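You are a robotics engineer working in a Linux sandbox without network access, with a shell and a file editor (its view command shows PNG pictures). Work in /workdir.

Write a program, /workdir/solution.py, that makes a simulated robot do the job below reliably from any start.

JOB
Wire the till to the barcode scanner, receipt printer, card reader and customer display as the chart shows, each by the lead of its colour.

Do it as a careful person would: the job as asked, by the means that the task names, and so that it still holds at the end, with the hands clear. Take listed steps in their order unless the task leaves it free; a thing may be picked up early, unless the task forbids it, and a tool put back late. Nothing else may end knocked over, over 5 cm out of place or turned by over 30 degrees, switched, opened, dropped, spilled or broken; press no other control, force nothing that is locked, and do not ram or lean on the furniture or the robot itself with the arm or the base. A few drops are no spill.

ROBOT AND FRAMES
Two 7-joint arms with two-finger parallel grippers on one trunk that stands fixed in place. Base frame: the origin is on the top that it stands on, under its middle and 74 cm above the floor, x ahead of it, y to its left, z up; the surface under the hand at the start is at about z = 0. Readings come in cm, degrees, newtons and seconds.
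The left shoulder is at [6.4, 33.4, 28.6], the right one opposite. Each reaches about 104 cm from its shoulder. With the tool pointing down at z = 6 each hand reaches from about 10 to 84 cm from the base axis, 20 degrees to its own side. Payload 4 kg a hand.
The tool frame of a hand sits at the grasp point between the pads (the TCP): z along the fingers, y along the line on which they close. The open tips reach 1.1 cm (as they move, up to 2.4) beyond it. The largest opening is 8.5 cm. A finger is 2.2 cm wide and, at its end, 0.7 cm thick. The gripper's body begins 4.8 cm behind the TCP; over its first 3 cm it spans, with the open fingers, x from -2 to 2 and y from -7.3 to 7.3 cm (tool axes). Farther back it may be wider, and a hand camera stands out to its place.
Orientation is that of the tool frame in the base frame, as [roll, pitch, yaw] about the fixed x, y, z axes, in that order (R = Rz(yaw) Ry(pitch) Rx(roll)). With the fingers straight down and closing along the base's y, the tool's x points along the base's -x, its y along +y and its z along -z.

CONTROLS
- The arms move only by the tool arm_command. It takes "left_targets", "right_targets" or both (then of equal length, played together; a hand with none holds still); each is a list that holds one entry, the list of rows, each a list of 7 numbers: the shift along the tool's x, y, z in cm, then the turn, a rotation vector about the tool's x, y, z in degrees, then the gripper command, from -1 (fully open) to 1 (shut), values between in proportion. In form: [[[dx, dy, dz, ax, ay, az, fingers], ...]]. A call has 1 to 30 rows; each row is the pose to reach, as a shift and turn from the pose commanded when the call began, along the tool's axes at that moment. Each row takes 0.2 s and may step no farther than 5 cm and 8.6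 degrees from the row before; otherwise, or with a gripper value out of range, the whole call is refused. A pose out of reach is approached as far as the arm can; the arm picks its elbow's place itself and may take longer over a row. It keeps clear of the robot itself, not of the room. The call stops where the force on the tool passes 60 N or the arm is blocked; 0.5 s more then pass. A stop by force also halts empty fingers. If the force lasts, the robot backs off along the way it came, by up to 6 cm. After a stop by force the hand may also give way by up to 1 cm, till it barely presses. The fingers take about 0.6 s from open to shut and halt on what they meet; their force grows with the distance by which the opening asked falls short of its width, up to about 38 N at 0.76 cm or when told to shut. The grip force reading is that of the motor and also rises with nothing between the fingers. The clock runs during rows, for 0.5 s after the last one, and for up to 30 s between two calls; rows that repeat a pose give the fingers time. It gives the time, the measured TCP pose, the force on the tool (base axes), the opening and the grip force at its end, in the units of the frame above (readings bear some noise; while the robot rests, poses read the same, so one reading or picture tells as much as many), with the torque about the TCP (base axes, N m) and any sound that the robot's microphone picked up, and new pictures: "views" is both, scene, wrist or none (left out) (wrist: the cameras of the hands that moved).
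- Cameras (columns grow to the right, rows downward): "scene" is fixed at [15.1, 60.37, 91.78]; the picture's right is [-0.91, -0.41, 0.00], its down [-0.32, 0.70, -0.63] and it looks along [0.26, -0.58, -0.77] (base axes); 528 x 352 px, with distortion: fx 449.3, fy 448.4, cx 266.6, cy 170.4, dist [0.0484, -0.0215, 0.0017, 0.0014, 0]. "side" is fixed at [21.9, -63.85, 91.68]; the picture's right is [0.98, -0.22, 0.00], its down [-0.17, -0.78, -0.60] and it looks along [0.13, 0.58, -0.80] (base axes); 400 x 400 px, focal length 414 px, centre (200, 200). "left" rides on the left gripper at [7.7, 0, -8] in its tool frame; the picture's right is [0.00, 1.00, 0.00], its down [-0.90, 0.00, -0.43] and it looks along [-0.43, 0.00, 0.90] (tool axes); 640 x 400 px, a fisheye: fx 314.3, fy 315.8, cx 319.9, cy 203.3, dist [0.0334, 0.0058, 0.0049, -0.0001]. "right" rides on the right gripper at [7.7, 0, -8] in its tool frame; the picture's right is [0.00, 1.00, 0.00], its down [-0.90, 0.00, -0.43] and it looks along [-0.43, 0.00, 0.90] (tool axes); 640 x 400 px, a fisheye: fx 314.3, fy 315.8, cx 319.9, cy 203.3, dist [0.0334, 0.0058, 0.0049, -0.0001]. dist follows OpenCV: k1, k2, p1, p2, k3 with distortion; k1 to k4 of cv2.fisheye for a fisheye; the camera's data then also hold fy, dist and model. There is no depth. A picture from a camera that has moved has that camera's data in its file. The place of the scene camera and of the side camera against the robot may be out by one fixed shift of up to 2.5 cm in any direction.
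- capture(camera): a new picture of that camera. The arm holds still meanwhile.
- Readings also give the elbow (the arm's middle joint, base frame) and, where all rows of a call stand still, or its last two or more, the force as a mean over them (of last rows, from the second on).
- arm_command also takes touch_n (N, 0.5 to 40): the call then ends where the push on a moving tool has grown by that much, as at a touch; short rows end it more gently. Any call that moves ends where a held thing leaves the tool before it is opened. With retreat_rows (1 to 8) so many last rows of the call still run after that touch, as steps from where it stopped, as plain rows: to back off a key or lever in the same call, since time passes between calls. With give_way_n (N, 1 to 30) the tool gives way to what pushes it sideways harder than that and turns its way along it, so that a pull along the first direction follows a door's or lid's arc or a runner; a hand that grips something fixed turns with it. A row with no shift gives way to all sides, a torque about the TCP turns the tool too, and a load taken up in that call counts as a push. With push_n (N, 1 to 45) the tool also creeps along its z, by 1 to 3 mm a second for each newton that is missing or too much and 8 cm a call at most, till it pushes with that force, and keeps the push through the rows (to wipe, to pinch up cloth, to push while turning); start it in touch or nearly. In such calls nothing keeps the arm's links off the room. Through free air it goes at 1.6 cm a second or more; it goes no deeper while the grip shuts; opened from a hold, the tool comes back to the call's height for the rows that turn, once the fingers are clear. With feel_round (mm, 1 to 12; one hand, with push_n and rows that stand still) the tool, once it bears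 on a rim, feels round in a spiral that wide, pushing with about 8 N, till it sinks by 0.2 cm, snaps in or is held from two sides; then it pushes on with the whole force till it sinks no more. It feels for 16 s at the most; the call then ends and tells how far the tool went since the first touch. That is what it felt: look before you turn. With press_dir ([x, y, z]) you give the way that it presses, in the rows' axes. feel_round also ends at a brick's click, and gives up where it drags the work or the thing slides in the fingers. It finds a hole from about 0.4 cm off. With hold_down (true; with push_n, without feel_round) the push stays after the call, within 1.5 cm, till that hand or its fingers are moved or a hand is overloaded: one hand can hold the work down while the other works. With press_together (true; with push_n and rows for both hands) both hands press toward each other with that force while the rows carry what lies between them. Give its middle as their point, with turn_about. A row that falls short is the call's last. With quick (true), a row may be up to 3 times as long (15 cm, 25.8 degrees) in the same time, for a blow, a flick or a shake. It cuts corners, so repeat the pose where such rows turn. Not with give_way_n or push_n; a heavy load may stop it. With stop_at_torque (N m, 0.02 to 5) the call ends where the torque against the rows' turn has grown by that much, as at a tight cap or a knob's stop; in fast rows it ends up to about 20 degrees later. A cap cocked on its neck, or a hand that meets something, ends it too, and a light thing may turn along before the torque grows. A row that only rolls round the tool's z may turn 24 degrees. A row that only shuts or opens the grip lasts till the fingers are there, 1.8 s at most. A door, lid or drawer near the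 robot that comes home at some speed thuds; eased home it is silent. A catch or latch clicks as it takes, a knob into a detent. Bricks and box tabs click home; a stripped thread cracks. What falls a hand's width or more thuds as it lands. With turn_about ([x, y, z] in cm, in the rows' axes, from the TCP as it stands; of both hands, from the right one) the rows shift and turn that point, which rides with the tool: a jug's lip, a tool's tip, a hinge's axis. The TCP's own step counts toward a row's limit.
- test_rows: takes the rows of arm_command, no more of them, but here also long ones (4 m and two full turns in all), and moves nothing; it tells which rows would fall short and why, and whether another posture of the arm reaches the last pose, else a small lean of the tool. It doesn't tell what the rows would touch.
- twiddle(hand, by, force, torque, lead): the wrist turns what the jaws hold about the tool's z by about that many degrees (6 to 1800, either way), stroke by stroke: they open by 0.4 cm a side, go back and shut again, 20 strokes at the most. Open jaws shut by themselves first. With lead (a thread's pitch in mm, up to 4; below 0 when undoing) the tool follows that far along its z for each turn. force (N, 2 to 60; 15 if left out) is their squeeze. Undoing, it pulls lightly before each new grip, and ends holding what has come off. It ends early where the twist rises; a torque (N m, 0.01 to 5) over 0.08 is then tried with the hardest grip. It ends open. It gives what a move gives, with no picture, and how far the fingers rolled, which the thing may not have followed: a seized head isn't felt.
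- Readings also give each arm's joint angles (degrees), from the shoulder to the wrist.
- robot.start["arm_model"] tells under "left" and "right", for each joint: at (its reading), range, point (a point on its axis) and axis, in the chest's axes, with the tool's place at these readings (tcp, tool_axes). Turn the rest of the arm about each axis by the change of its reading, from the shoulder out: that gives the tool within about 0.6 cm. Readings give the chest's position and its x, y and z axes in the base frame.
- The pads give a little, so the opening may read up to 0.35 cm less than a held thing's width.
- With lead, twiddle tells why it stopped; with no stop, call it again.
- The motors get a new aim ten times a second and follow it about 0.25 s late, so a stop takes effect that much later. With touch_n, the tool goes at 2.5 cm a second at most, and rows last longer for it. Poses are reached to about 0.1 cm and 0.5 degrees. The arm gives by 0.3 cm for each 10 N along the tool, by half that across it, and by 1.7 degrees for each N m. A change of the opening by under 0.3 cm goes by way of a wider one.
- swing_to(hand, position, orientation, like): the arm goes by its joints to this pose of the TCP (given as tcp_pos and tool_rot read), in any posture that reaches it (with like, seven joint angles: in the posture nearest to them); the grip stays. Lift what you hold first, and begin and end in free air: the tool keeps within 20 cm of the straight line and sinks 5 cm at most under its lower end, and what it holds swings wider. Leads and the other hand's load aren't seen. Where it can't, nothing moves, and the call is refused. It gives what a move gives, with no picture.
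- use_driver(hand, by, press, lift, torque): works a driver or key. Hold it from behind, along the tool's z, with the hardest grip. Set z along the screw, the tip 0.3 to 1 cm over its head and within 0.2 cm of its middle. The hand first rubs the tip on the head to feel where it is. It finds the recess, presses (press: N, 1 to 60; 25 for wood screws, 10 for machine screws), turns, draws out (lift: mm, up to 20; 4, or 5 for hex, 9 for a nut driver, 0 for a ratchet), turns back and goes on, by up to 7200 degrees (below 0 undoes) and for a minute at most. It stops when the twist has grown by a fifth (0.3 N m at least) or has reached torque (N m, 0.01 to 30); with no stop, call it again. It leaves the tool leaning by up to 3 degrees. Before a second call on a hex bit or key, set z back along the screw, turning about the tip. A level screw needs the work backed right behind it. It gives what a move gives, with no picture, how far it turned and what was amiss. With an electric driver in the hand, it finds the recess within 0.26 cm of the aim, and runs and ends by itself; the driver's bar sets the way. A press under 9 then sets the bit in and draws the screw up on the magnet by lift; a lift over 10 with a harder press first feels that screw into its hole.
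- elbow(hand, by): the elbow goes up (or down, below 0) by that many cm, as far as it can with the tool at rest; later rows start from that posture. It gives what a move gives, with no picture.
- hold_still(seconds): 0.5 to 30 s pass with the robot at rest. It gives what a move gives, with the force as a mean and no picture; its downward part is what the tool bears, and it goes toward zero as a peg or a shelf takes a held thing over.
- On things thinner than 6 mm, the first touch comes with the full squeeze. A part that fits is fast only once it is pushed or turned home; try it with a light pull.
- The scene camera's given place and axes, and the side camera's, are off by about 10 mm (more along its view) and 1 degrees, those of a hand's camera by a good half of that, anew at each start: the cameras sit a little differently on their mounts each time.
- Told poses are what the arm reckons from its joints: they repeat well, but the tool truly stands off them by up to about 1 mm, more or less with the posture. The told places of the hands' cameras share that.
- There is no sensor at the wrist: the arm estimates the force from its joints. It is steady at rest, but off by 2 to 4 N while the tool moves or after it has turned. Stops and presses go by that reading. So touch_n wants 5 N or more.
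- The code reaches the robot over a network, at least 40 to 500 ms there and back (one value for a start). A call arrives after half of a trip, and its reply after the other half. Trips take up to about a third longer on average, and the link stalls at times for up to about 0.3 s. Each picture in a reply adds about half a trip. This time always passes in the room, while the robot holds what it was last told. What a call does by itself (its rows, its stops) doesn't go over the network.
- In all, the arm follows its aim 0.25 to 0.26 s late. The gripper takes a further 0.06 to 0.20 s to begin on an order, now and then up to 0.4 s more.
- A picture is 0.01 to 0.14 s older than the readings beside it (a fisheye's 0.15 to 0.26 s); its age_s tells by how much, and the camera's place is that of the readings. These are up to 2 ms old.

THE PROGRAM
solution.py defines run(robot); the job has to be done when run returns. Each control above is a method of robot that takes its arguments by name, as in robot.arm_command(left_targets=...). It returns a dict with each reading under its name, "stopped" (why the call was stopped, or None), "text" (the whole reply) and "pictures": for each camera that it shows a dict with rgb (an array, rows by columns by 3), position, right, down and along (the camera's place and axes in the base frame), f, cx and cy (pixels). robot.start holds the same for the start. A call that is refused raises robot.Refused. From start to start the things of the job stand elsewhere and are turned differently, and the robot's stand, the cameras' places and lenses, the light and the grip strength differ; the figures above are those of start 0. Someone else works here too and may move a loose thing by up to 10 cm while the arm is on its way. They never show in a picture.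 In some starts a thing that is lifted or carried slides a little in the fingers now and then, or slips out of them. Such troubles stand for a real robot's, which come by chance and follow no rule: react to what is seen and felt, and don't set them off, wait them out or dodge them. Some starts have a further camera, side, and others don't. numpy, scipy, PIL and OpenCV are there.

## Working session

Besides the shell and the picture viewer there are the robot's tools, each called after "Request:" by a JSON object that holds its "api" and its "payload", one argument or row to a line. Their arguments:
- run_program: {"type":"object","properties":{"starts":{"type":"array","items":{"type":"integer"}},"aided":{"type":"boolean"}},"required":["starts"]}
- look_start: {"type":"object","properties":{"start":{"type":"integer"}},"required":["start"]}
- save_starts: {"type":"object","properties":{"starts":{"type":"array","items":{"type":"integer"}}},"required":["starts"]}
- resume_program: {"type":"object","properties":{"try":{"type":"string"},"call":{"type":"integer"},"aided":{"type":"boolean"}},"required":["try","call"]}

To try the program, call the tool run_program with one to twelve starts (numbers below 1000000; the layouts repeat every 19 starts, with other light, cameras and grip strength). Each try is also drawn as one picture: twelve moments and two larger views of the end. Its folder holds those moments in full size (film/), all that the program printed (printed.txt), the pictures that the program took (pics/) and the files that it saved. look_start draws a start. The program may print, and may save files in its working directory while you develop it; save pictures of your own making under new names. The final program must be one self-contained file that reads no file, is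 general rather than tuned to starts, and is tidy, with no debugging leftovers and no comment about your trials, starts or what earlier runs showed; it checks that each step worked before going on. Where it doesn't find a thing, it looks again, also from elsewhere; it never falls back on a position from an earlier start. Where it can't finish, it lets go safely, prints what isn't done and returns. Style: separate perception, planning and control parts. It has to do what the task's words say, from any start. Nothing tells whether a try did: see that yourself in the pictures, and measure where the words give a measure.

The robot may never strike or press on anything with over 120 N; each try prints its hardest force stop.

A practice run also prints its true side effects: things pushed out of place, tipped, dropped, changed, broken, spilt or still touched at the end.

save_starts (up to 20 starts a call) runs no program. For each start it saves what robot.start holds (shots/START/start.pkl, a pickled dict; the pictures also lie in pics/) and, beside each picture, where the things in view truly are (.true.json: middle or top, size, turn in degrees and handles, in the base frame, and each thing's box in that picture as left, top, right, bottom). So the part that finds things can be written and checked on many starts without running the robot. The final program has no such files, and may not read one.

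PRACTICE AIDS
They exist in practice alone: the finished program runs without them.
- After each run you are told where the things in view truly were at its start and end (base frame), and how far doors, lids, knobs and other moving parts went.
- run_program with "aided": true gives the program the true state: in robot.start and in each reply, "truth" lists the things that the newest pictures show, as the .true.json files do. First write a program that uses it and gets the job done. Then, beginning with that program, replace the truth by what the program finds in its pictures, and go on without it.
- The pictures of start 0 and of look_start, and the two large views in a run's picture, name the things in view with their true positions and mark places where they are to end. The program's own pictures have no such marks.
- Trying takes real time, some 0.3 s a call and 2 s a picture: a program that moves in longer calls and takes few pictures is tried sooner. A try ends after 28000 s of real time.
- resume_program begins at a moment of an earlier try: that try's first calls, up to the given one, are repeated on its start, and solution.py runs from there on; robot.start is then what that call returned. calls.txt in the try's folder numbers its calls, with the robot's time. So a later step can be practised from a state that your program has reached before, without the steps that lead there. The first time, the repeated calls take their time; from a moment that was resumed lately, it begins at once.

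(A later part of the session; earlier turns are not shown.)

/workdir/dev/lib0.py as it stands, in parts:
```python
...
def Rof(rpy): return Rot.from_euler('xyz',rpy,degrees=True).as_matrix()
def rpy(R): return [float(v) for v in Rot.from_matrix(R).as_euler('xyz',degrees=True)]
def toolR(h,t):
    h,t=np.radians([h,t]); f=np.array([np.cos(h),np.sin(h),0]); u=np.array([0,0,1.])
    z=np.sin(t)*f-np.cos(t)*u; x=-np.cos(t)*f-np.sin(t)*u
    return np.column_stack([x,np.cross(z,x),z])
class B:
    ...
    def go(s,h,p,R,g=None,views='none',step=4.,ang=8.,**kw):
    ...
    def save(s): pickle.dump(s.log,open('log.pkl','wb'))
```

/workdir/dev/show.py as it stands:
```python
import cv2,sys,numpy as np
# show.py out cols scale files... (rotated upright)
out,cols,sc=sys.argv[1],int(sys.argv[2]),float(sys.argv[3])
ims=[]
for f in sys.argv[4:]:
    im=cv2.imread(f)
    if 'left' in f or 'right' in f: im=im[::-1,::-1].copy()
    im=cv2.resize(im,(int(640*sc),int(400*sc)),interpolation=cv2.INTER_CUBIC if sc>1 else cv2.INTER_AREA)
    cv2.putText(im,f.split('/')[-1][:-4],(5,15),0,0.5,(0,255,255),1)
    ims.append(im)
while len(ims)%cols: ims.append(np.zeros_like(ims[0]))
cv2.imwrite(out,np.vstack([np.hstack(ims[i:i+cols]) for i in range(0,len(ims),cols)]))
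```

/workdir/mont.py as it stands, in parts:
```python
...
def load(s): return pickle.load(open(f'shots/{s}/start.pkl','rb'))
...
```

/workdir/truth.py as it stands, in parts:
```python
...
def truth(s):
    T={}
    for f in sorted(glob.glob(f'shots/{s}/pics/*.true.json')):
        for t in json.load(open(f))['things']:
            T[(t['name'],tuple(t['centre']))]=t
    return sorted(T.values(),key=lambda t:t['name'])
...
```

View /tmp/a.png

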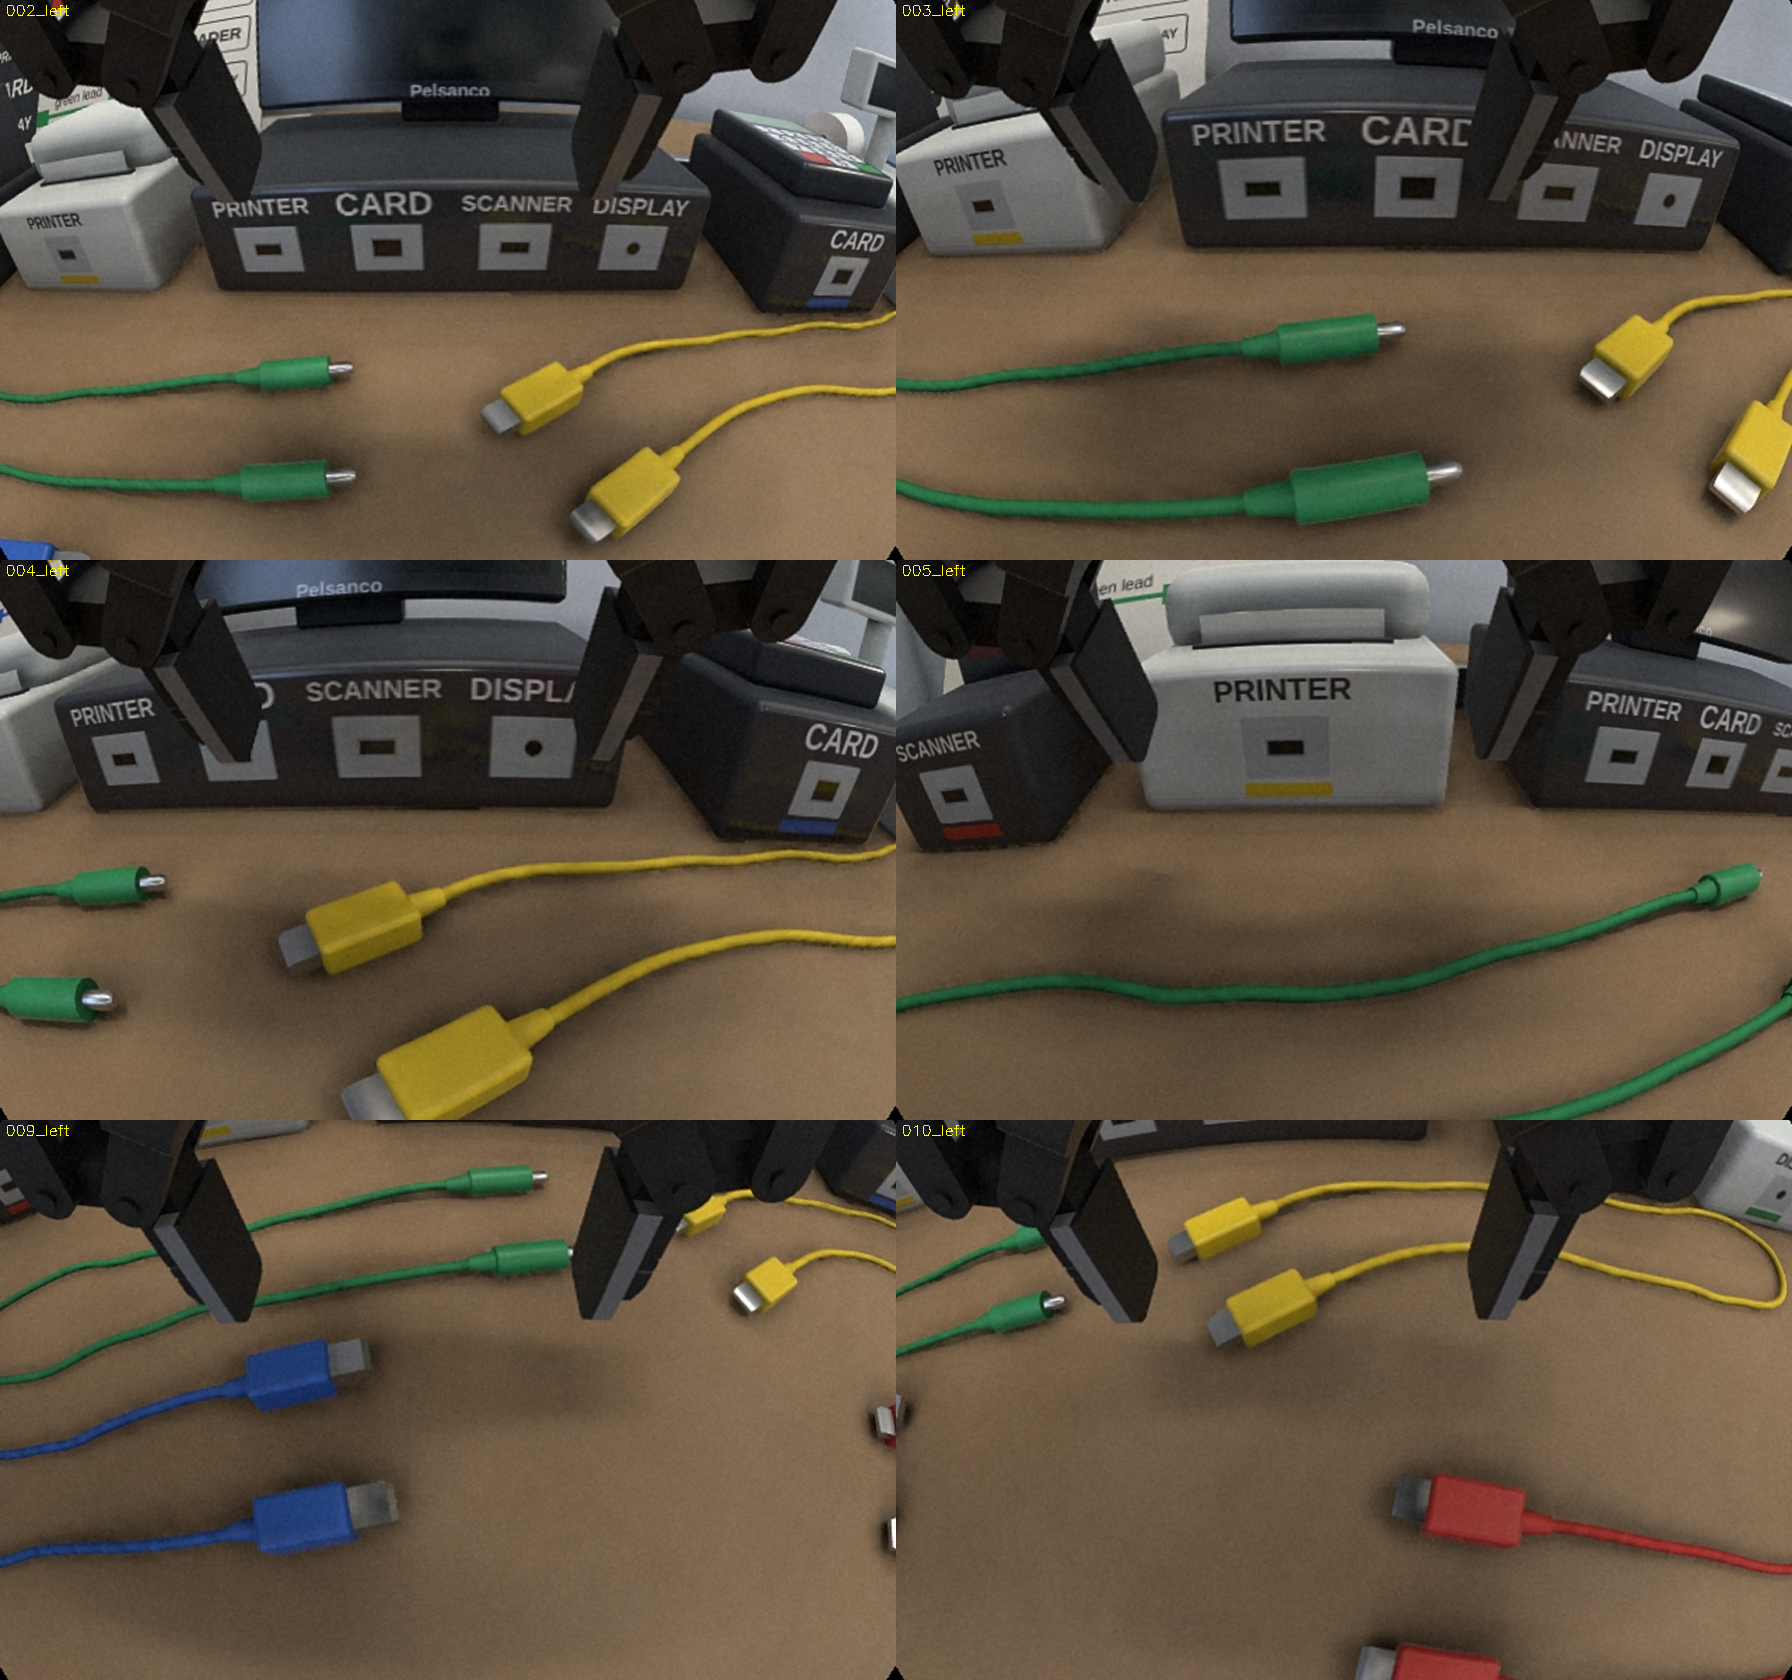

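```bash
cd /workdir; cat > dev/kin.py <<'E'
import numpy as np
from scipy.spatial.transform import Rotation as Rot
def rodr(a,t):
    K=np.array([[0,-a[2],a[1]],[a[2],0,-a[0]],[-a[1],a[0],0]]); return np.eye(3)+np.sin(t)*K+(1-np.cos(t))*K@K
class Kin:
    def __init__(s,start,h):
        m=start['arm_model'][h]; s.q0=np.array(m['at']); s.rng=np.array(m['range'])
        C=np.array(start['chest axes']).T; c=np.array(start['chest position'])
        s.pt=np.array(m['point'])@C.T+c; s.ax=np.array(m['axis'])@C.T; s.ax/=np.linalg.norm(s.ax,axis=1)[:,None]
        s.tcp=C@np.array(m['tcp'])+c; s.R=C@np.array(m['tool_axes']).T
    def fk(s,q):
        R=np.eye(3); t=np.zeros(3); P=[];A=[]
        for i in range(7):
            P.append(R@s.pt[i]+t); A.append(R@s.ax[i])
            Ri=rodr(s.ax[i],np.radians(q[i]-s.q0[i])); t=t+R@(s.pt[i]-Ri@s.pt[i]); R=R@Ri
        return R@s.tcp+t,R@s.R,np.array(P),np.array(A)
if __name__=='__main__':
    import pickle
    L=pickle.load(open('runs/002_start0/log.pkl','rb'))
    for st in (0,5):
        d=pickle.load(open(f'shots/{st}/start.pkl','rb'))
        for h in ('left','right'):
            k=Kin(d,h); p,R,P,A=k.fk(np.zeros(7)); print(h,p.round(2),R.round(3).tolist()); print(np.hstack([P,A]).round(2))
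    d=pickle.load(open(f'shots/0/start.pkl','rb')); k=Kin(d,'left')
    for r in L[:10]: print((k.fk(r['left_joint angles'])[0]-r['left_tcp_pos']).round(2))
    print(L[0].keys())
E
python3 dev/kin.py
```

```text
left [  6.01  32.85 133.05] [[-1.0, -0.0, -0.0], [0.0, -1.0, 0.0], [-0.0, 0.0, 1.0]]
[[  6.03  32.98  15.76   0.     0.    -1.  ]
 [  6.03  33.52  28.59   0.     1.     0.  ]
 [  6.03  34.16  49.63  -0.    -0.     1.  ]
 [  6.03  33.52  70.67   0.     1.    -0.  ]
 [  6.04  32.88  91.51  -0.     0.     1.  ]
 [  6.03  32.86 102.1    0.     1.     0.  ]
 [  6.02  32.85 118.85  -0.     0.     1.  ]]
right [  6.   -32.89 133.05] [[-1.0, -0.0, -0.0], [0.0, -1.0, -0.0], [-0.0, -0.0, 1.0]]
[[  6.01 -33.02  15.76   0.     0.     1.  ]
 [  6.01 -33.56  28.59   0.     1.     0.  ]
 [  6.   -34.2   49.63   0.    -0.    -1.  ]
 [  6.   -33.56  70.67   0.     1.     0.  ]
 [  5.99 -32.92  91.51   0.     0.    -1.  ]
 [  5.99 -32.91 102.1    0.     1.    -0.  ]
 [  5.99 -32.89 118.85   0.     0.    -1.  ]]
left [  6.05  32.84 133.06] [[-1.0, -0.0, 0.0], [0.0, -1.0, -0.0], [0.0, -0.0, 1.0]]
[[  6.02  32.98  15.76   0.     0.    -1.  ]
 [  6.02  33.52  28.59   0.     1.     0.  ]
 [  6.02  34.15  49.63   0.    -0.     1.  ]
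 [  6.03  33.51  70.68   0.     1.     0.  ]
 [  6.04  32.88  91.52   0.    -0.     1.  ]
 [  6.05  32.86 102.11   0.     1.     0.  ]
 [  6.05  32.84 118.85   0.    -0.     1.  ]]
right [  5.99 -32.88 133.05] [[-1.0, -0.001, -0.0], [0.001, -1.0, 0.0], [-0.0, 0.0, 1.0]]
[[  6.   -33.02  15.76   0.     0.     1.  ]
 [  6.   -33.56  28.59   0.     1.     0.  ]
 [  5.99 -34.2   49.63  -0.    -0.    -1.  ]
 [  5.99 -33.56  70.67   0.     1.    -0.  ]
 [  5.99 -32.93  91.51   0.    -0.    -1.  ]
 [  5.99 -32.91 102.1    0.     1.    -0.  ]
 [  5.98 -32.88 118.84   0.    -0.    -1.  ]]
[ 0.01 -0.1   0.02]
[ 0.04 -0.05  0.02]
[-0.05 -0.06 -0.  ]
[ 0.04 -0.07  0.07]
[ 0.03 -0.13  0.04]
[ 0.04 -0.12  0.01]
[ 0.04 -0.05  0.03]
[ 0.02 -0.05  0.01]
[-0.01 -0.08  0.03]
[ 0.03 -0.01  0.02]
dict_keys(['stopped', 'text', 'time', 'left_tcp_pos', 'left_tool_rot', 'left_contact_force', 'left_moment', 'left_width', 'left_finger_force', 'left_joint angles', 'left_elbow', 'right_tcp_pos', 'right_tool_rot', 'right_contact_force', 'right_moment', 'right_width', 'right_finger_force', 'right_joint angles', 'right_elbow', "left joints allow a turn about the tool's z of", 'chest position', 'chest axes', 'truth', 'pictures'])
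```

```bash
cd /workdir; cat >> dev/lib0.py <<'E'
def rz(a):
    c,s=np.cos(a),np.sin(a); o=np.zeros_like(c); return np.stack([np.stack([c,-s,o],-1),np.stack([s,c,o],-1),np.stack([o,o,o+1],-1)],-2)
def ry(a):
    c,s=np.cos(a),np.sin(a); o=np.zeros_like(c); return np.stack([np.stack([c,o,s],-1),np.stack([o,o+1,o],-1),np.stack([-s,o,c],-1)],-2)
def wrap(a): return (np.asarray(a)+180)%360-180
SW=np.radians(np.arange(-80,81,4.))
L1,L2,L3=42.08,31.43,30.95
RNG=np.array([[-175.0, 175.0], [-126.0, 126.0], [-175.0, 175.0], [2.0, 145.0], [-175.0, 175.0], [-117.0, 117.0], [-175.0, 175.0]])
def ik(h,p,R,sw=SW):
    sg=1 if h=='left' else -1
    S=np.array([6,33*sg,28.6]); W=np.asarray(p)-L3*R[:,2]; v=W-S; d=np.linalg.norm(v); n=v/d
    if not abs(L1-L2)<d<L1+L2: return None
    a=(L1**2-L2**2+d*d)/(2*d); r=np.sqrt(L1**2-a*a)
    up=np.array([0,0,1.])-n[2]*n; up/=np.linalg.norm(up); side=np.cross(up,n)*sg
    E=S+a*n+r*(np.cos(sw)[:,None]*up+np.sin(sw)[:,None]*side)
    u=(E-S)/L1; f=(W-E)/L2
    q1=np.arctan2(u[:,1],u[:,0]); q2=np.arccos(u[:,2]); A=rz(q1)@ry(q2)
    g=np.einsum('nji,nj->ni',A,f); q3=np.arctan2(g[:,1],g[:,0]); q4=np.arccos(g[:,2]); A=A@rz(q3)@ry(q4)
    M=np.swapaxes(A,1,2)@R@np.diag([-1,-1,1.])
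    q5=np.arctan2(M[:,1,2],M[:,0,2]); q6=np.arccos(M[:,2,2]); q7=np.arctan2(M[:,2,1],-M[:,2,0])
    q=np.degrees(np.stack([-sg*q1,q2,sg*q3,q4,sg*q5,q6,sg*q7],1))
    sh=np.array([180,0,180,0,0,0,0]),np.array([1,-1,1,1,1,1,1]); wr=np.array([0,0,0,0,180,0,180]),np.array([1,1,1,1,1,-1,1])
    q=np.stack([q,q*wr[1]+wr[0]]); q=np.concatenate([q,q*sh[1]+sh[0]])
    return wrap(q),E
def margin(q):
    return np.minimum(q-RNG[:,0],RNG[:,1]-q).min(-1)
E
cat > dev/t1.py <<'E'
import sys; sys.path[:0]=['dev','.']
from lib0 import *; from kin import Kin; from truth import truth
d=pickle.load(open('shots/0/start.pkl','rb'))
for h in('left','right'):
    k=Kin(d,h); q,E=ik(h,[40,5,5],toolR(30,10))
    for b in range(4): p,R,_,_=k.fk(q[b,28]); print(h,q[b,28].round(),p.round(1),np.abs(R-toolR(30,10)).max().round(3),E[28].round())
def best(h,poses):
    prev=None
    for p,R in poses:
        o=ik(h,p,R)
        if o is None: return -99,None
        q=o[0].reshape(-1,7); m=margin(q)-np.tile(np.maximum(0,np.abs(np.degrees(SW))-60),4)
        if prev is None: v=m; src=np.arange(len(q))
        else:
            ok=np.abs(q[:,None]-prev[None]).max(-1)<25
            c=np.where(ok,v[None],-99); j=c.argmax(1); v=np.minimum(m,c.max(1)); src=src[j]
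        prev=q
    i=v.argmax(); return v[i],(i//len(SW),int(np.degrees(SW[src[i]%len(SW)])),int(np.degrees(SW[i%len(SW)])))
dev={'red':'barcode scanner','yellow':'receipt printer','blue':'card reader','green':'customer display'}
for s in (0,1,2,6,13,14,17):
    T=truth(s); N={t['name']:t for t in T}
    pr=N['receipt printer']; cr=N['card reader']; H=0 if s not in(2,6,14) else -45
    lat=np.array([-np.sin(np.radians(H)),np.cos(np.radians(H)),0])
    N.setdefault('barcode scanner',dict(centre=np.array(pr['centre'])+15*lat,yaw=H-90)); N.setdefault('customer display',dict(centre=np.array(cr['centre'])-13*lat,yaw=H-90))
    N.setdefault('till',dict(centre=(np.array(pr['centre'])+cr['centre'])/2,yaw=H-90))
    for c,dn in dev.items():
        t=[t for t in T if t['name']==c+' plug'][0]
        for tn in (dn,'till'):
            D=N[tn]; h1=D['yaw']+90; f=np.array([np.cos(np.radians(h1)),np.sin(np.radians(h1)),0]); sp=np.array(D['centre'])-8*f; sp[2]=5
            out=''
            for h in('left','right'):
              for tilt in (12,0):
                h0=wrap(t['yaw']+90); p0=np.array(t['centre']); p0[2]=2.5; up=np.array([0,0,6.])
                P=[(p0,toolR(h0,tilt))]+[((p0+up)*(1-a)+(sp-4*f+up/2)*a,toolR(h0+wrap(h1-h0)*a,tilt)) for a in np.linspace(0,1,14)]+[(sp-4*f,toolR(h1,tilt)),(sp,toolR(h1,tilt))]
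                v,i=best(h,P); out+=f' | {h[0]}{tilt} {v:4.0f} {str(tuple(map(int,i))) if v>0 else "":14}'
            print(s,c[:3],tn[-7:].ljust(7),out)
E
python3 dev/t1.py
```

```text
left [ 16.  46. -46. 110.  59.  51.  53.] [39.5  5.4  5.6] 0.0 [35. 25. 58.]
left [  16.   46.  -46.  110. -121.  -51. -127.] [39.5  5.4  5.7] 0.0 [35. 25. 58.]
left [-164.  -46.  134.  110.   59.   51.   53.] [38.8  3.2  5.7] 0.0 [35. 25. 58.]
left [-164.  -46.  134.  110. -121.  -51. -127.] [38.9  3.2  5.7] 0.0 [35. 25. 58.]
right [ 22.  48. -45. 103.  57.  43. 112.] [39.5  4.5  5.7] 0.0 [ 35. -21.  57.]
right [  22.   48.  -45.  103. -123.  -43.  -68.] [39.6  4.5  5.7] 0.0 [ 35. -21.  57.]
right [-158.  -48.  135.  103.   57.   43.  112.] [38.6  6.7  5.6] 0.0 [ 35. -21.  57.]
right [-158.  -48.  135.  103. -123.  -43.  -68.] [38.7  6.7  5.7] 0.0 [ 35. -21.  57.]
0 red scanner  | l12    4 (0, -4, 12)    | l0   16 (0, 0, 8)      | r12  -11                | r0   -4               
0 red till     | l12   41 (0, -4, -16)   | l0   55 (0, 0, 12)     | r12  -11                | r0   -4               
0 yel printer  | l12   16 (0, 0, -8)     | l0   26 (0, -28, 4)    | r12   23 (1, -20, -76)  | r0   22 (1, -44, -72) 
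0 yel till     | l12   43 (0, 0, -12)    | l0   55 (0, -28, 12)   | r12   15 (0, -59, -68)  | r0   22 (1, -44, -68) 
0 blu  reader  | l12   12 (0, 40, -80)   | l0   18 (0, 36, -59)   | r12   -1                | r0   10 (0, -52, 4)   
0 blu till     | l12   12 (0, 40, -44)   | l0   23 (0, 36, -24)   | r12   18 (0, -32, -12)  | r0   27 (0, -52, 0)   
0 gre display  | l12  -99                | l0  -99                | r12    2 (0, -59, 16)   | r0   13 (0, -59, 20)  
0 gre till     | l12   35 (1, -59, -72)  | l0   46 (1, -56, -56)  | r12   18 (0, -59, -12)  | r0   27 (0, -59, 0)   
1 red scanner  | l12   -1                | l0    9 (0, -59, 20)   | r12  -99                | r0  -99               
1 red till     | l12   18 (0, -44, -8)   | l0   28 (0, -59, 4)    | r12    9 (0, 28, -52)   | r0   19 (0, 28, -32)  
1 yel printer  | l12    3 (0, -59, 12)   | l0   15 (0, -52, 12)   | r12   22 (0, 24, -48)   | r0  -99               
1 yel till     | l12   18 (0, -59, -8)   | l0   28 (0, -52, 4)    | r12   31 (0, 24, -24)   | r0   44 (1, -59, -56) 
1 blu  reader  | l12    7 (0, 40, -56)   | l0   13 (0, 44, -40)   | r12   18 (0, -44, -8)   | r0   27 (0, -16, 8)   
1 blu till     | l12    7 (0, -40, -76)  | l0   13 (0, -56, -72)  | r12   51 (0, -44, -8)   | r0   38 (0, -16, -8)  
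1 gre display  | l12   10 (1, -59, -80)  | l0   15 (1, -59, -72)  | r12    5 (0, -8, 8)     | r0   17 (0, 0, 4)     
1 gre till     | l12   10 (0, -59, -72)  | l0   15 (0, -59, -68)  | r12   40 (0, -8, -16)   | r0   58 (0, 0, 16)    
2 red scanner  | l12   11 (1, -59, -76)  | l0   10 (1, -24, -76)  | r12  -99                | r0  -99               
2 red till     | l12   10 (0, -59, 16)   | l0   10 (0, -24, 24)   | r12   40 (1, -48, -59)  | r0   40 (1, -48, -59) 
2 yel printer  | l12   23 (1, -59, -72)  | l0   24 (1, -44, -72)  | r12  -99                | r0  -99               
2 yel till     | l12   14 (0, -59, 20)   | l0   24 (0, -44, 40)   | r12   34 (0, 32, -64)   | r0   43 (1, 40, 48)   
2 blu  reader  | l12   11 (0, -59, -68)  | l0   21 (0, -4, -72)   | r12  -99                | r0  -99               
2 blu till     | l12   14 (0, -59, -64)  | l0   25 (0, -4, -64)   | r12  -99                | r0  -99               
2 gre display  | l12   15 (0, -59, -76)  | l0   25 (1, -36, -72)  | r12  -99                | r0    4 (0, -32, -59) 
2 gre till     | l12   14 (0, -59, -64)  | l0   25 (0, -59, -64)  | r12  -99                | r0   43 (0, -32, -52) 
6 red scanner  | l12    5 (1, -59, -80)  | l0    4 (1, -4, -80)   | r12  -99                | r0  -99               
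6 red till     | l12    5 (0, -59, 12)   | l0    4 (0, -4, 16)    | r12   49 (0, 28, -48)   | r0   43 (1, -52, -52) 
6 yel printer  | l12   18 (1, -59, -72)  | l0   21 (1, -59, -72)  | r12  -99                | r0  -99               
6 yel till     | l12   13 (0, -20, 16)   | l0   21 (0, 32, 32)    | r12   30 (0, 20, -68)   | r0   43 (0, 40, -52)  
6 blu  reader  | l12    7 (0, -59, -68)  | l0    6 (0, -59, -80)  | r12   25 (0, -4, -68)   | r0   32 (0, -8, -59)  
6 blu till     | l12   14 (0, -59, -64)  | l0    6 (0, -59, -80)  | r12   23 (0, -4, -72)   | r0   47 (0, -8, -48)  
6 gre display  | l12   11 (0, -59, -76)  | l0   19 (0, -56, -68)  | r12   10 (0, -28, -48)  | r0    5 (0, -16, -59) 
6 gre till     | l12   14 (0, -59, -64)  | l0   22 (0, -56, -68)  | r12   19 (0, -28, -76)  | r0   47 (0, -16, -44) 
13 red scanner  | l12   -3                | l0    4 (0, -59, 16)   | r12  -99                | r0  -99               
13 red till     | l12   18 (0, -59, -8)   | l0   17 (0, -59, -4)   | r12   26 (1, -16, -76)  | r0   34 (1, -59, -64) 
13 yel printer  | l12    3 (0, -56, 12)   | l0   15 (0, -59, 12)   | r12   22 (1, -36, -48)  | r0  -99               
13 yel till     | l12   18 (0, -56, -8)   | l0   28 (0, -59, 4)    | r12   42 (1, -36, -68)  | r0   47 (1, -56, -52) 
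13 blu  reader  | l12   -5                | l0    0 (0, 32, -59)   | r12   18 (0, -4, -8)    | r0   27 (0, -20, 8)   
13 blu till     | l12   -5                | l0    0 (0, -59, -80)  | r12   43 (0, -4, -12)   | r0   59 (0, -16, 16)  
13 gre display  | l12   21 (1, -16, -76)  | l0   20 (1, -36, -68)  | r12    6 (0, 0, 8)      | r0   17 (0, 0, 4)     
13 gre till     | l12   15 (1, 24, 0)     | l0   20 (0, -59, -64)  | r12   35 (0, 0, -20)    | r0   57 (0, 0, 12)    
14 red scanner  | l12   11 (1, -59, -76)  | l0    4 (1, -59, -80)  | r12  -99                | r0  -99               
14 red till     | l12   10 (0, -59, 16)   | l0    4 (0, -59, 20)   | r12   38 (0, 32, -64)   | r0   44 (1, -56, -52) 
14 yel printer  | l12   12 (1, -56, -76)  | l0   17 (1, -59, -76)  | r12  -99                | r0  -99               
14 yel till     | l12   12 (0, -24, 16)   | l0   17 (0, -16, 28)   | r12   53 (0, 48, -40)   | r0   42 (1, 48, 44)   
14 blu  reader  | l12    8 (0, -44, -64)  | l0   19 (0, -59, -68)  | r12  -99                | r0  -99               
14 blu till     | l12   16 (0, -44, -24)  | l0   28 (0, -59, -64)  | r12  -99                | r0  -99               
14 gre display  | l12   14 (0, -52, -76)  | l0   23 (1, 20, 20)    | r12  -99                | r0    4 (0, -12, -59) 
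14 gre till     | l12   16 (0, -52, -24)  | l0   28 (0, -56, -64)  | r12  -99                | r0   41 (0, -12, -59) 
17 red scanner  | l12   -5                | l0    4 (0, -59, 12)   | r12  -99                | r0  -99               
17 red till     | l12   14 (0, -56, -12)  | l0   15 (0, -59, -4)   | r12   24 (0, 0, -32)    | r0   36 (0, 32, -12)  
17 yel printer  | l12   -1                | l0   11 (0, -59, 16)   | r12   29 (1, -56, -59)  | r0  -99               
17 yel till     | l12   14 (0, -56, -12)  | l0   23 (0, -59, 0)    | r12   45 (1, -56, -64)  | r0   47 (1, -52, -52) 
17 blu  reader  | l12   -6                | l0   -2                | r12  -99                | r0   23 (0, -20, 4)   
17 blu till     | l12   -6                | l0   -2                | r12    8 (0, 28, -56)   | r0   42 (0, -20, -4)  
17 gre display  | l12   11 (1, -24, -80)  | l0   12 (1, -59, -76)  | r12    2 (0, -4, 8)     | r0   13 (0, 0, 4)     
17 gre till     | l12    8 (0, -24, -68)  | l0   12 (0, -59, -76)  | r12   29 (0, -4, -28)   | r0   52 (0, 0, 4)     
```

```bash
cd /workdir; cat dev/lib0.py > solution.py; cat >> solution.py <<'E'
def swing(b,h,p,R,sw=0,br=0):
    q,E=ik(h,p,R,np.radians([float(sw)]))
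    try:
        b.last=b.r.swing_to(hand=h,position=[float(v) for v in p],orientation=rpy(R),like=[float(v) for v in q[br,0]])
        print('swing',q[br,0].round(),b.last[h+'_joint angles'],b.last[h+'_tcp_pos'],b.last['time'])
    except b.r.Refused as e: print('refused',e)
def run(robot):
    b=B(robot)
    h='left'
    def pic(p,hd,t,g=None,roll=0):
        R=toolR(hd,t)@Rot.from_euler('x',roll,degrees=True).as_matrix()
        b.go(h,p,R,g=g); b.go(h,p,R,g=g,views='wrist')
    pic([33,-9,20],0,0)
    for g in (-0.5,0,0.4,0.6,0.75,1,-1): pic([30,-9,8],0,0,g)
    pic([35,-9,12],0,25); pic([33,-9,8],0,35); pic([37,-3,10],0,20); pic([37,-16,10],0,20)
    pic([35,-18,12],35,20); pic([38,-20,14],60,10); pic([35,-2,12],-35,20); pic([38,-9,14],0,0); pic([42,-9,16],0,-15)
    pic([35,-9,12],0,15,roll=20); pic([35,-9,12],0,15,roll=-20)
    pic([36,-3,6],0,10); pic([36,-9,6],0,10); pic([36,-14,6],0,10); pic([36,-19,6],0,10)
    pic([37,12,8],0,10); pic([36,8,8],20,15); pic([37,20,8],0,0);  pic([37,25,8],0,0); pic([36,14,10],35,10)
    pic([30,5,14],0,0); pic([35,20,30],0,0)
    swing(b,h,[38,46,20],toolR(0,0),30)
    b.go(h,[38,46,15],toolR(0,0)); b.go(h,[38,46,20],toolR(0,0)); b.go(h,[36,40,30],toolR(0,0))
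    h='right'
    b.go(h,[42,-40,28],toolR(0,0))
    pic([36,-44,9],0,0); pic([36,-32,9],0,0)
    b.go(h,[36,-32,25],toolR(0,0))
    swing(b,h,[36,-15,20],toolR(0,0),0)
    pic([36,-22,10],-30,10); pic([36,-35,12],-35,5)
    b.save()
E
```

```text
(no output)
```

Request:
{"api": "run_program", "payload": {
  "starts": [0],
  "aided": true
}}

```text
start 0: the program ran to its end; ended at 106 s after 75 calls; force stops 0; side effects: none; picture: runs/003_start0/film.png
truly, at the start (base frame, cm): red lead middle [18.8, -37.7, 0.3]; red plug middle [24.9, -22.0, 0.6], turned -13.0 degrees; red plug middle [20.3, -20.9, 0.6], turned -13.0 degrees; yellow lead middle [37.0, -30.5, 0.3]; yellow plug middle [36.2, -13.3, 0.6], turned 31.0 degrees; yellow plug middle [32.1, -15.8, 0.6], turned 31.0 degrees; blue lead middle [21.3, 19.3, 0.3]; blue plug middle [27.4, 3.4, 0.7], turned -167.0 degrees; blue plug middle [22.7, 2.4, 0.7], turned -167.0 degrees; green lead middle [32.0, 12.2, 0.3]; green plug middle [37.2, -3.9, 0.6], turned -170.0 degrees; green plug middle [32.5, -4.7, 0.6], turned -170.0 degrees; customer display middle [47.0, -43.8, 7.3], turned -89.0 degrees; card reader middle [47.0, -31.4, 4.0], turned -93.0 degrees; till roll middle [71.0, -60.0, 3.3], turned -65.0 degrees; receipt printer middle [49.5, 12.5, 4.7], turned -90.0 degrees
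truly, at the end (base frame, cm): red lead middle [18.8, -37.7, 0.3]; red plug middle [24.9, -22.0, 0.6], turned -13.0 degrees; red plug middle [20.3, -20.9, 0.6], turned -13.0 degrees; yellow lead middle [37.0, -30.5, 0.3]; yellow plug middle [36.2, -13.3, 0.6], turned 31.0 degrees; yellow plug middle [32.1, -15.8, 0.6], turned 31.0 degrees; blue lead middle [21.3, 19.3, 0.3]; blue plug middle [27.4, 3.4, 0.7], turned -167.0 degrees; blue plug middle [22.7, 2.4, 0.7], turned -167.0 degrees; green lead middle [32.0, 12.2, 0.3]; green plug middle [37.2, -3.9, 0.6], turned -170.0 degrees; green plug middle [32.5, -4.7, 0.6], turned -170.0 degrees; card reader middle [47.0, -31.4, 4.0], turned -93.0 degrees; customer display middle [47.0, -43.8, 7.3], turned -89.0 degrees; till middle [49.5, -10.0, 9.7], turned -90.0 degrees; barcode scanner middle [46.7, 26.8, 6.6], turned -85.0 degrees
.61, 70.63] [1.0, 1.1, 0.4] 8.53 None
left [35 20 30] -> [34.91, 20.08, 30.02] [-179.9, 0.1, 179.9] [25.0, 2.2, 1.2, 105.7, -0.1, 71.9, 156.4] [7.7, 32.81, 70.59] [1.5, -1.0, 0.0] 8.53 None
swing [-74.  26. -72. 114.  29.  61. 170.] [-74.0, 32.0, -75.0, 111.9, 34.6, 63.8, 164.5] [38.02, 45.97, 20.04] 73.7
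left [38 46 15] -> [37.99, 45.99, 14.89] [179.9, 0.2, 180.0] [-70.5, 37.6, -71.6, 117.3, 43.4, 57.6, 156.4] [13.5, 57.1, 62.3] [0.3, 0.5, -0.4] 8.53 None
left [38 46 20] -> [38.0, 46.0, 20.14] [179.8, 0.1, 179.9] [-75.2, 33.8, -78.3, 112.2, 37.1, 65.3, 161.8] [10.9, 55.4, 63.9] [0.6, 0.6, -0.1] 8.53 None
left [36 40 30] -> [36.01, 40.02, 29.96] [179.8, 0.2, 179.9] [-81.5, 29.0, -98.6, 105.4, 29.3, 80.6, 156.6] [7.69, 52.81, 65.68] [0.4, 0.1, -0.9] 8.53 None
right [ 42 -40  28] -> [41.95, -39.99, 28.01] [-180.0, 0.3, -180.0] [37.5, 13.9, 60.8, 102.5, -13.0, 70.8, -153.2] [15.01, -27.2, 69.29] [0.5, -1.1, -2.6] 8.53 None
right [ 36 -44   9] -> [35.92, -44.08, 8.99] [179.9, -0.4, -179.9] [14.2, 28.4, 46.6, 128.4, -34.9, 36.9, -121.9] [25.99, -28.7, 65.39] [0.6, -1.0, 0.3] 8.53 None
right [ 36 -44   9] -> [36.01, -43.91, 9.02] [-179.9, 0.3, -179.9] [14.6, 27.9, 46.5, 128.9, -35.3, 36.1, -121.8] [25.72, -28.71, 65.51] [-0.2, -2.2, 0.4] 8.53 None
right [ 36 -32   9] -> [36.0, -32.03, 8.97] [-179.9, -0.1, 179.9] [38.2, 26.8, 48.4, 132.0, -35.9, 34.9, -142.4] [21.7, -21.59, 65.89] [0.4, -1.8, -1.4] 8.53 None
right [ 36 -32   9] -> [36.04, -32.05, 9.09] [-179.9, 0.0, 179.9] [38.4, 26.7, 48.6, 131.9, -35.7, 35.1, -142.6] [21.6, -21.61, 66.02] [-0.2, -1.6, -1.4] 8.53 None
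right [ 36 -32  25] -> [36.03, -32.05, 24.99] [180.0, 0.1, 179.9] [65.1, 3.4, 67.9, 116.4, -3.5, 62.2, -175.7] [8.12, -30.59, 70.49] [0.8, 0.3, -2.1] 8.53 None
swing [ 31.  13.   0. 113.   0.  54. 149.] [29.6, 13.2, -1.4, 113.0, 0.4, 53.7, 148.6] [36.0, -15.03, 20.02] 101.3
right [ 36 -22  10] -> [35.98, -22.01, 10.0] [179.9, 9.8, 150.1] [38.8, 19.4, 13.6, 133.0, 9.3, 22.7, 115.5] [17.41, -24.62, 68.19] [0.0, -0.4, -0.7] 8.53 None
right [ 36 -22  10] -> [36.1, -21.97, 10.0] [-179.9, 10.4, 150.2] [40.0, 19.7, 14.4, 132.8, 10.2, 22.7, 114.4] [17.3, -24.18, 68.09] [0.0, -0.6, -1.3] 8.53 None
right [ 36 -35  12] -> [35.96, -35.06, 11.99] [179.8, 4.7, 144.9] [4.5, 14.7, 7.4, 132.5, 1.0, 28.7, 146.7] [16.8, -32.7, 69.3] [-0.9, -1.7, 0.7] 8.53 None
right [ 36 -35  12] -> [36.03, -34.91, 11.96] [-179.8, 5.2, 145.0] [6.1, 14.8, 8.0, 132.7, 2.1, 28.5, 144.7] [16.79, -32.4, 69.19] [-1.7, -0.9, 0.8] 8.53 None
```

```bash
cd /workdir; cat > dev/cam.py <<'E'
import numpy as np, cv2, pickle
from scipy.spatial.transform import Rotation as Rot
A=np.arctan2(0.4305,0.9026)
def nominal():
    a=np.radians(25.5)
    return np.array([7.7,0,-8.]),np.column_stack([[0,1,0],[-np.cos(a),0,-np.sin(a)],[-np.sin(a),0,np.cos(a)]])
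def told(p):
    R=np.column_stack([p['right'],p['down'],p['along']]); U,_,V=np.linalg.svd(R); return np.array(p['position'],float),U@V
def proj(p,X):
    r=np.hypot(X[...,0],X[...,1])+1e-12; th=np.arctan2(r,X[...,2]); k=p['dist']; t2=th*th
    d=th*(1+t2*(k[0]+t2*(k[1]+t2*(k[2]+t2*k[3]))))/r
    return np.stack([p['f']*d*X[...,0]+p['cx'],p['fy']*d*X[...,1]+p['cy']],-1)
def rays(p,uv):
    uv=np.asarray(uv,float); x=(uv[...,0]-p['cx'])/p['f']; y=(uv[...,1]-p['cy'])/p['fy']; d=np.hypot(x,y)+1e-12; th=d.copy(); k=p['dist']
    for _ in range(8):
        t2=th*th; th=d/(1+t2*(k[0]+t2*(k[1]+t2*(k[2]+t2*k[3]))))
    return np.stack([np.sin(th)*x/d,np.sin(th)*y/d,np.cos(th)],-1)
def pose(p,c):
    o,R=told(p); return o+R@c[:3],R@Rot.from_rotvec(c[3:6],degrees=True).as_matrix()
E
cat > dev/ba.py <<'E'
import sys; sys.path[:0]=['dev']
from cam import *; from lib0 import Rof
from scipy.optimize import least_squares
L=pickle.load(open(sys.argv[1],'rb')); h=sys.argv[2]
P=[(r,r['pictures'][h]) for r in L if r.get('pictures') and h in r['pictures']]
loc=[]
for r,p in P:
    o,R=told(p); T=Rof(r[h+'_tool_rot']); loc.append(np.r_[T.T@(o-r[h+'_tcp_pos']),Rot.from_matrix(nominal()[1].T@T.T@R).as_rotvec(degrees=True)])
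print('told in tool',np.mean(loc,0).round(3),np.std(loc,0).round(3))
sift=cv2.SIFT_create(contrastThreshold=0.015,enable_precise_upscale=True)
F=[]
for r,p in P:
    g=cv2.cvtColor(p['rgb'],cv2.COLOR_RGB2GRAY); k,d=sift.detectAndCompute(g,None); F.append((np.array([a.pt for a in k]),d))
M=[]
for i in range(len(P)):
  for j in range(i):
    if np.linalg.norm(told(P[i][1])[0]-told(P[j][1])[0])<1.5: continue
    m=[a for a,b in cv2.BFMatcher().knnMatch(F[i][1],F[j][1],k=2) if a.distance<0.65*b.distance]
    for a in m:
        if np.linalg.norm(F[i][0][a.queryIdx]-F[j][0][a.trainIdx])>3: M.append((i,j,*F[i][0][a.queryIdx],*F[j][0][a.trainIdx]))
M=np.array(M); I=M[:,0].astype(int); J=M[:,1].astype(int); print(len(M))
O=np.array([told(p)[0] for r,p in P]); RR=np.array([told(p)[1] for r,p in P]); p0=P[0][1]
def res(c):
    a=rays(p0,M[:,2:4]+c[6:8]); b=rays(p0,M[:,4:6]+c[6:8])
    o=O+RR@c[:3]; R=RR@Rot.from_rotvec(c[3:6],degrees=True).as_matrix()
    A=np.einsum('nij,nj->ni',R[I],a); B=np.einsum('nij,nj->ni',R[J],b); t=o[I]-o[J]
    e=np.einsum('ni,ni->n',np.cross(A,B),t); return 314*e/np.sqrt((np.cross(A,t)**2).sum(1)+(np.cross(B,t)**2).sum(1))
for free in (6,8):
    c=np.zeros(free)
    for fs in (5,1.5,0.5):
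        s=least_squares(lambda c:res(np.r_[c,np.zeros(8-free)]),c,loss='cauchy',f_scale=fs); c=s.x
    print(c.round(3),np.median(np.abs(s.fun)),np.median(np.abs(res(np.zeros(8)))),np.sqrt(np.diag(np.linalg.inv(s.jac.T@s.jac))).round(3)*0.5)
E
python3 dev/ba.py runs/003_start0/log.pkl left; p=runs/003_start0/pics; ls $p | grep png | tr '\n' ' '
```

```text
told in tool [ 7.765 -0.053 -8.035 -0.012  0.011  0.058] [0.019 0.031 0.025 0.028 0.035 0.025]
13537
[-0.837  0.343  0.484 -0.054  0.086  0.017] 4.548686524506196 5.708694741706859 [0.008  0.009  0.0065 0.017  0.017  0.01  ]
[-0.834  0.318  0.487  0.132  0.154  0.034 -0.447  1.161] 4.540239458850222 5.708694741706859 [0.011  0.0105 0.0065 0.0425 0.06   0.0115 0.4035 0.2425]
000_left.png 000_right.png 000_scene.png 000_side.png 002_left.png 004_left.png 007_left.png 009_left.png 012_left.png 014_left.png 016_left.png 019_left.png 021_left.png 023_left.png 026_left.png 028_left.png 031_left.png 033_left.png 036_left.png 038_left.png 040_left.png 043_left.png 045_left.png 048_left.png 050_left.png 052_left.png 055_left.png 057_left.png 060_left.png 062_left.png 064_left.png 067_left.png 069_left.png 072_left.png 081_right.png 083_right.png 088_right.png 090_right.png 
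```

```bash
cd /workdir; cat >> dev/ba.py <<'E'
if len(sys.argv)>3:
    r=res(np.r_[c[:6],0,0]); r0=res(np.zeros(8))
    print(np.percentile(np.abs(r),[10,20,30,40,50,60,70,80,90]).round(2))
    for i in range(len(P)):
        m=(I==i)|(J==i); print(i,m.sum(),np.median(np.abs(r[m])).round(2),np.median(np.abs(r0[m])).round(2),P[i][1]['age_s'],end=' | ')
    for i,j in ((8,9),(10,11),(19,20),(20,21),(8,15)):
        m=(I==j)&(J==i); print(i,j,m.sum(),np.percentile(r[m],[10,30,50,70,90]).round(2),np.percentile(r0[m],[10,30,50,70,90]).round(2))
E
python3 dev/ba.py runs/003_start0/log.pkl left v;  p=runs/003_start0/pics;  python3 dev/show.py /tmp/a.png 3 1 $p/{004,012,014,016,019,023,031,036,043,048,052,055,060,067,081}_*.png
```

```text
told in tool [ 7.765 -0.053 -8.035 -0.012  0.011  0.058] [0.019 0.031 0.025 0.028 0.035 0.025]
13537
[-0.837  0.343  0.484 -0.054  0.086  0.017] 4.548686524506196 5.708694741706859 [0.008  0.009  0.0065 0.017  0.017  0.01  ]
[-0.834  0.318  0.487  0.132  0.154  0.034 -0.447  1.161] 4.540239458850222 5.708694741706859 [0.011  0.0105 0.0065 0.0425 0.06   0.0115 0.4035 0.2425]
[ 0.17  0.37  0.67  1.27  4.51 16.72 30.76 47.42 88.1 ]
0 613 15.0 14.46 0.236 | 1 739 5.67 5.74 0.258 | 2 724 4.13 4.87 0.235 | 3 786 8.98 9.3 0.257 | 4 755 6.01 6.75 0.244 | 5 750 5.75 6.27 0.254 | 6 731 4.1 4.95 0.231 | 7 646 11.58 12.53 0.229 | 8 1697 1.08 1.96 0.241 | 9 1292 2.04 2.77 0.229 | 10 1270 1.4 2.49 0.227 | 11 1328 0.81 2.07 0.238 | 12 1002 23.31 23.4 0.251 | 13 364 40.16 38.37 0.229 | 14 1113 8.49 9.77 0.241 | 15 691 9.59 9.75 0.231 | 16 397 34.98 34.69 0.245 | 17 1332 1.66 3.58 0.229 | 18 1118 1.32 2.54 0.248 | 19 1153 5.79 6.33 0.249 | 20 1227 1.81 2.32 0.26 | 21 1443 0.77 1.39 0.237 | 22 1250 1.02 2.42 0.257 | 23 872 9.33 9.33 0.248 | 24 1128 3.08 4.56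 0.259 | 25 352 23.48 24.07 0.242 | 26 482 43.15 42.77 0.252 | 27 595 23.08 22.51 0.228 | 28 803 4.6 4.85 0.258 | 29 421 25.43 25.97 0.243 | 8 9 97 [-30.8   -0.18   0.08   0.24   0.89] [-30.73  -0.15   0.06   0.29   0.87]
10 11 36 [-0.25  0.17  0.92  1.98 24.08] [-0.24  0.37  0.94  1.94 24.23]
19 20 70 [0.31 0.66 1.17 2.12 5.18] [0.47 0.82 1.31 2.2  5.17]
20 21 113 [-0.65  0.24  0.37  0.56  2.98] [-0.67  0.29  0.41  0.61  2.96]
8 15 34 [-37.18  -6.52  -1.49  -1.04  -0.56] [-36.94  -6.88  -1.36  -1.11  -0.37]
```

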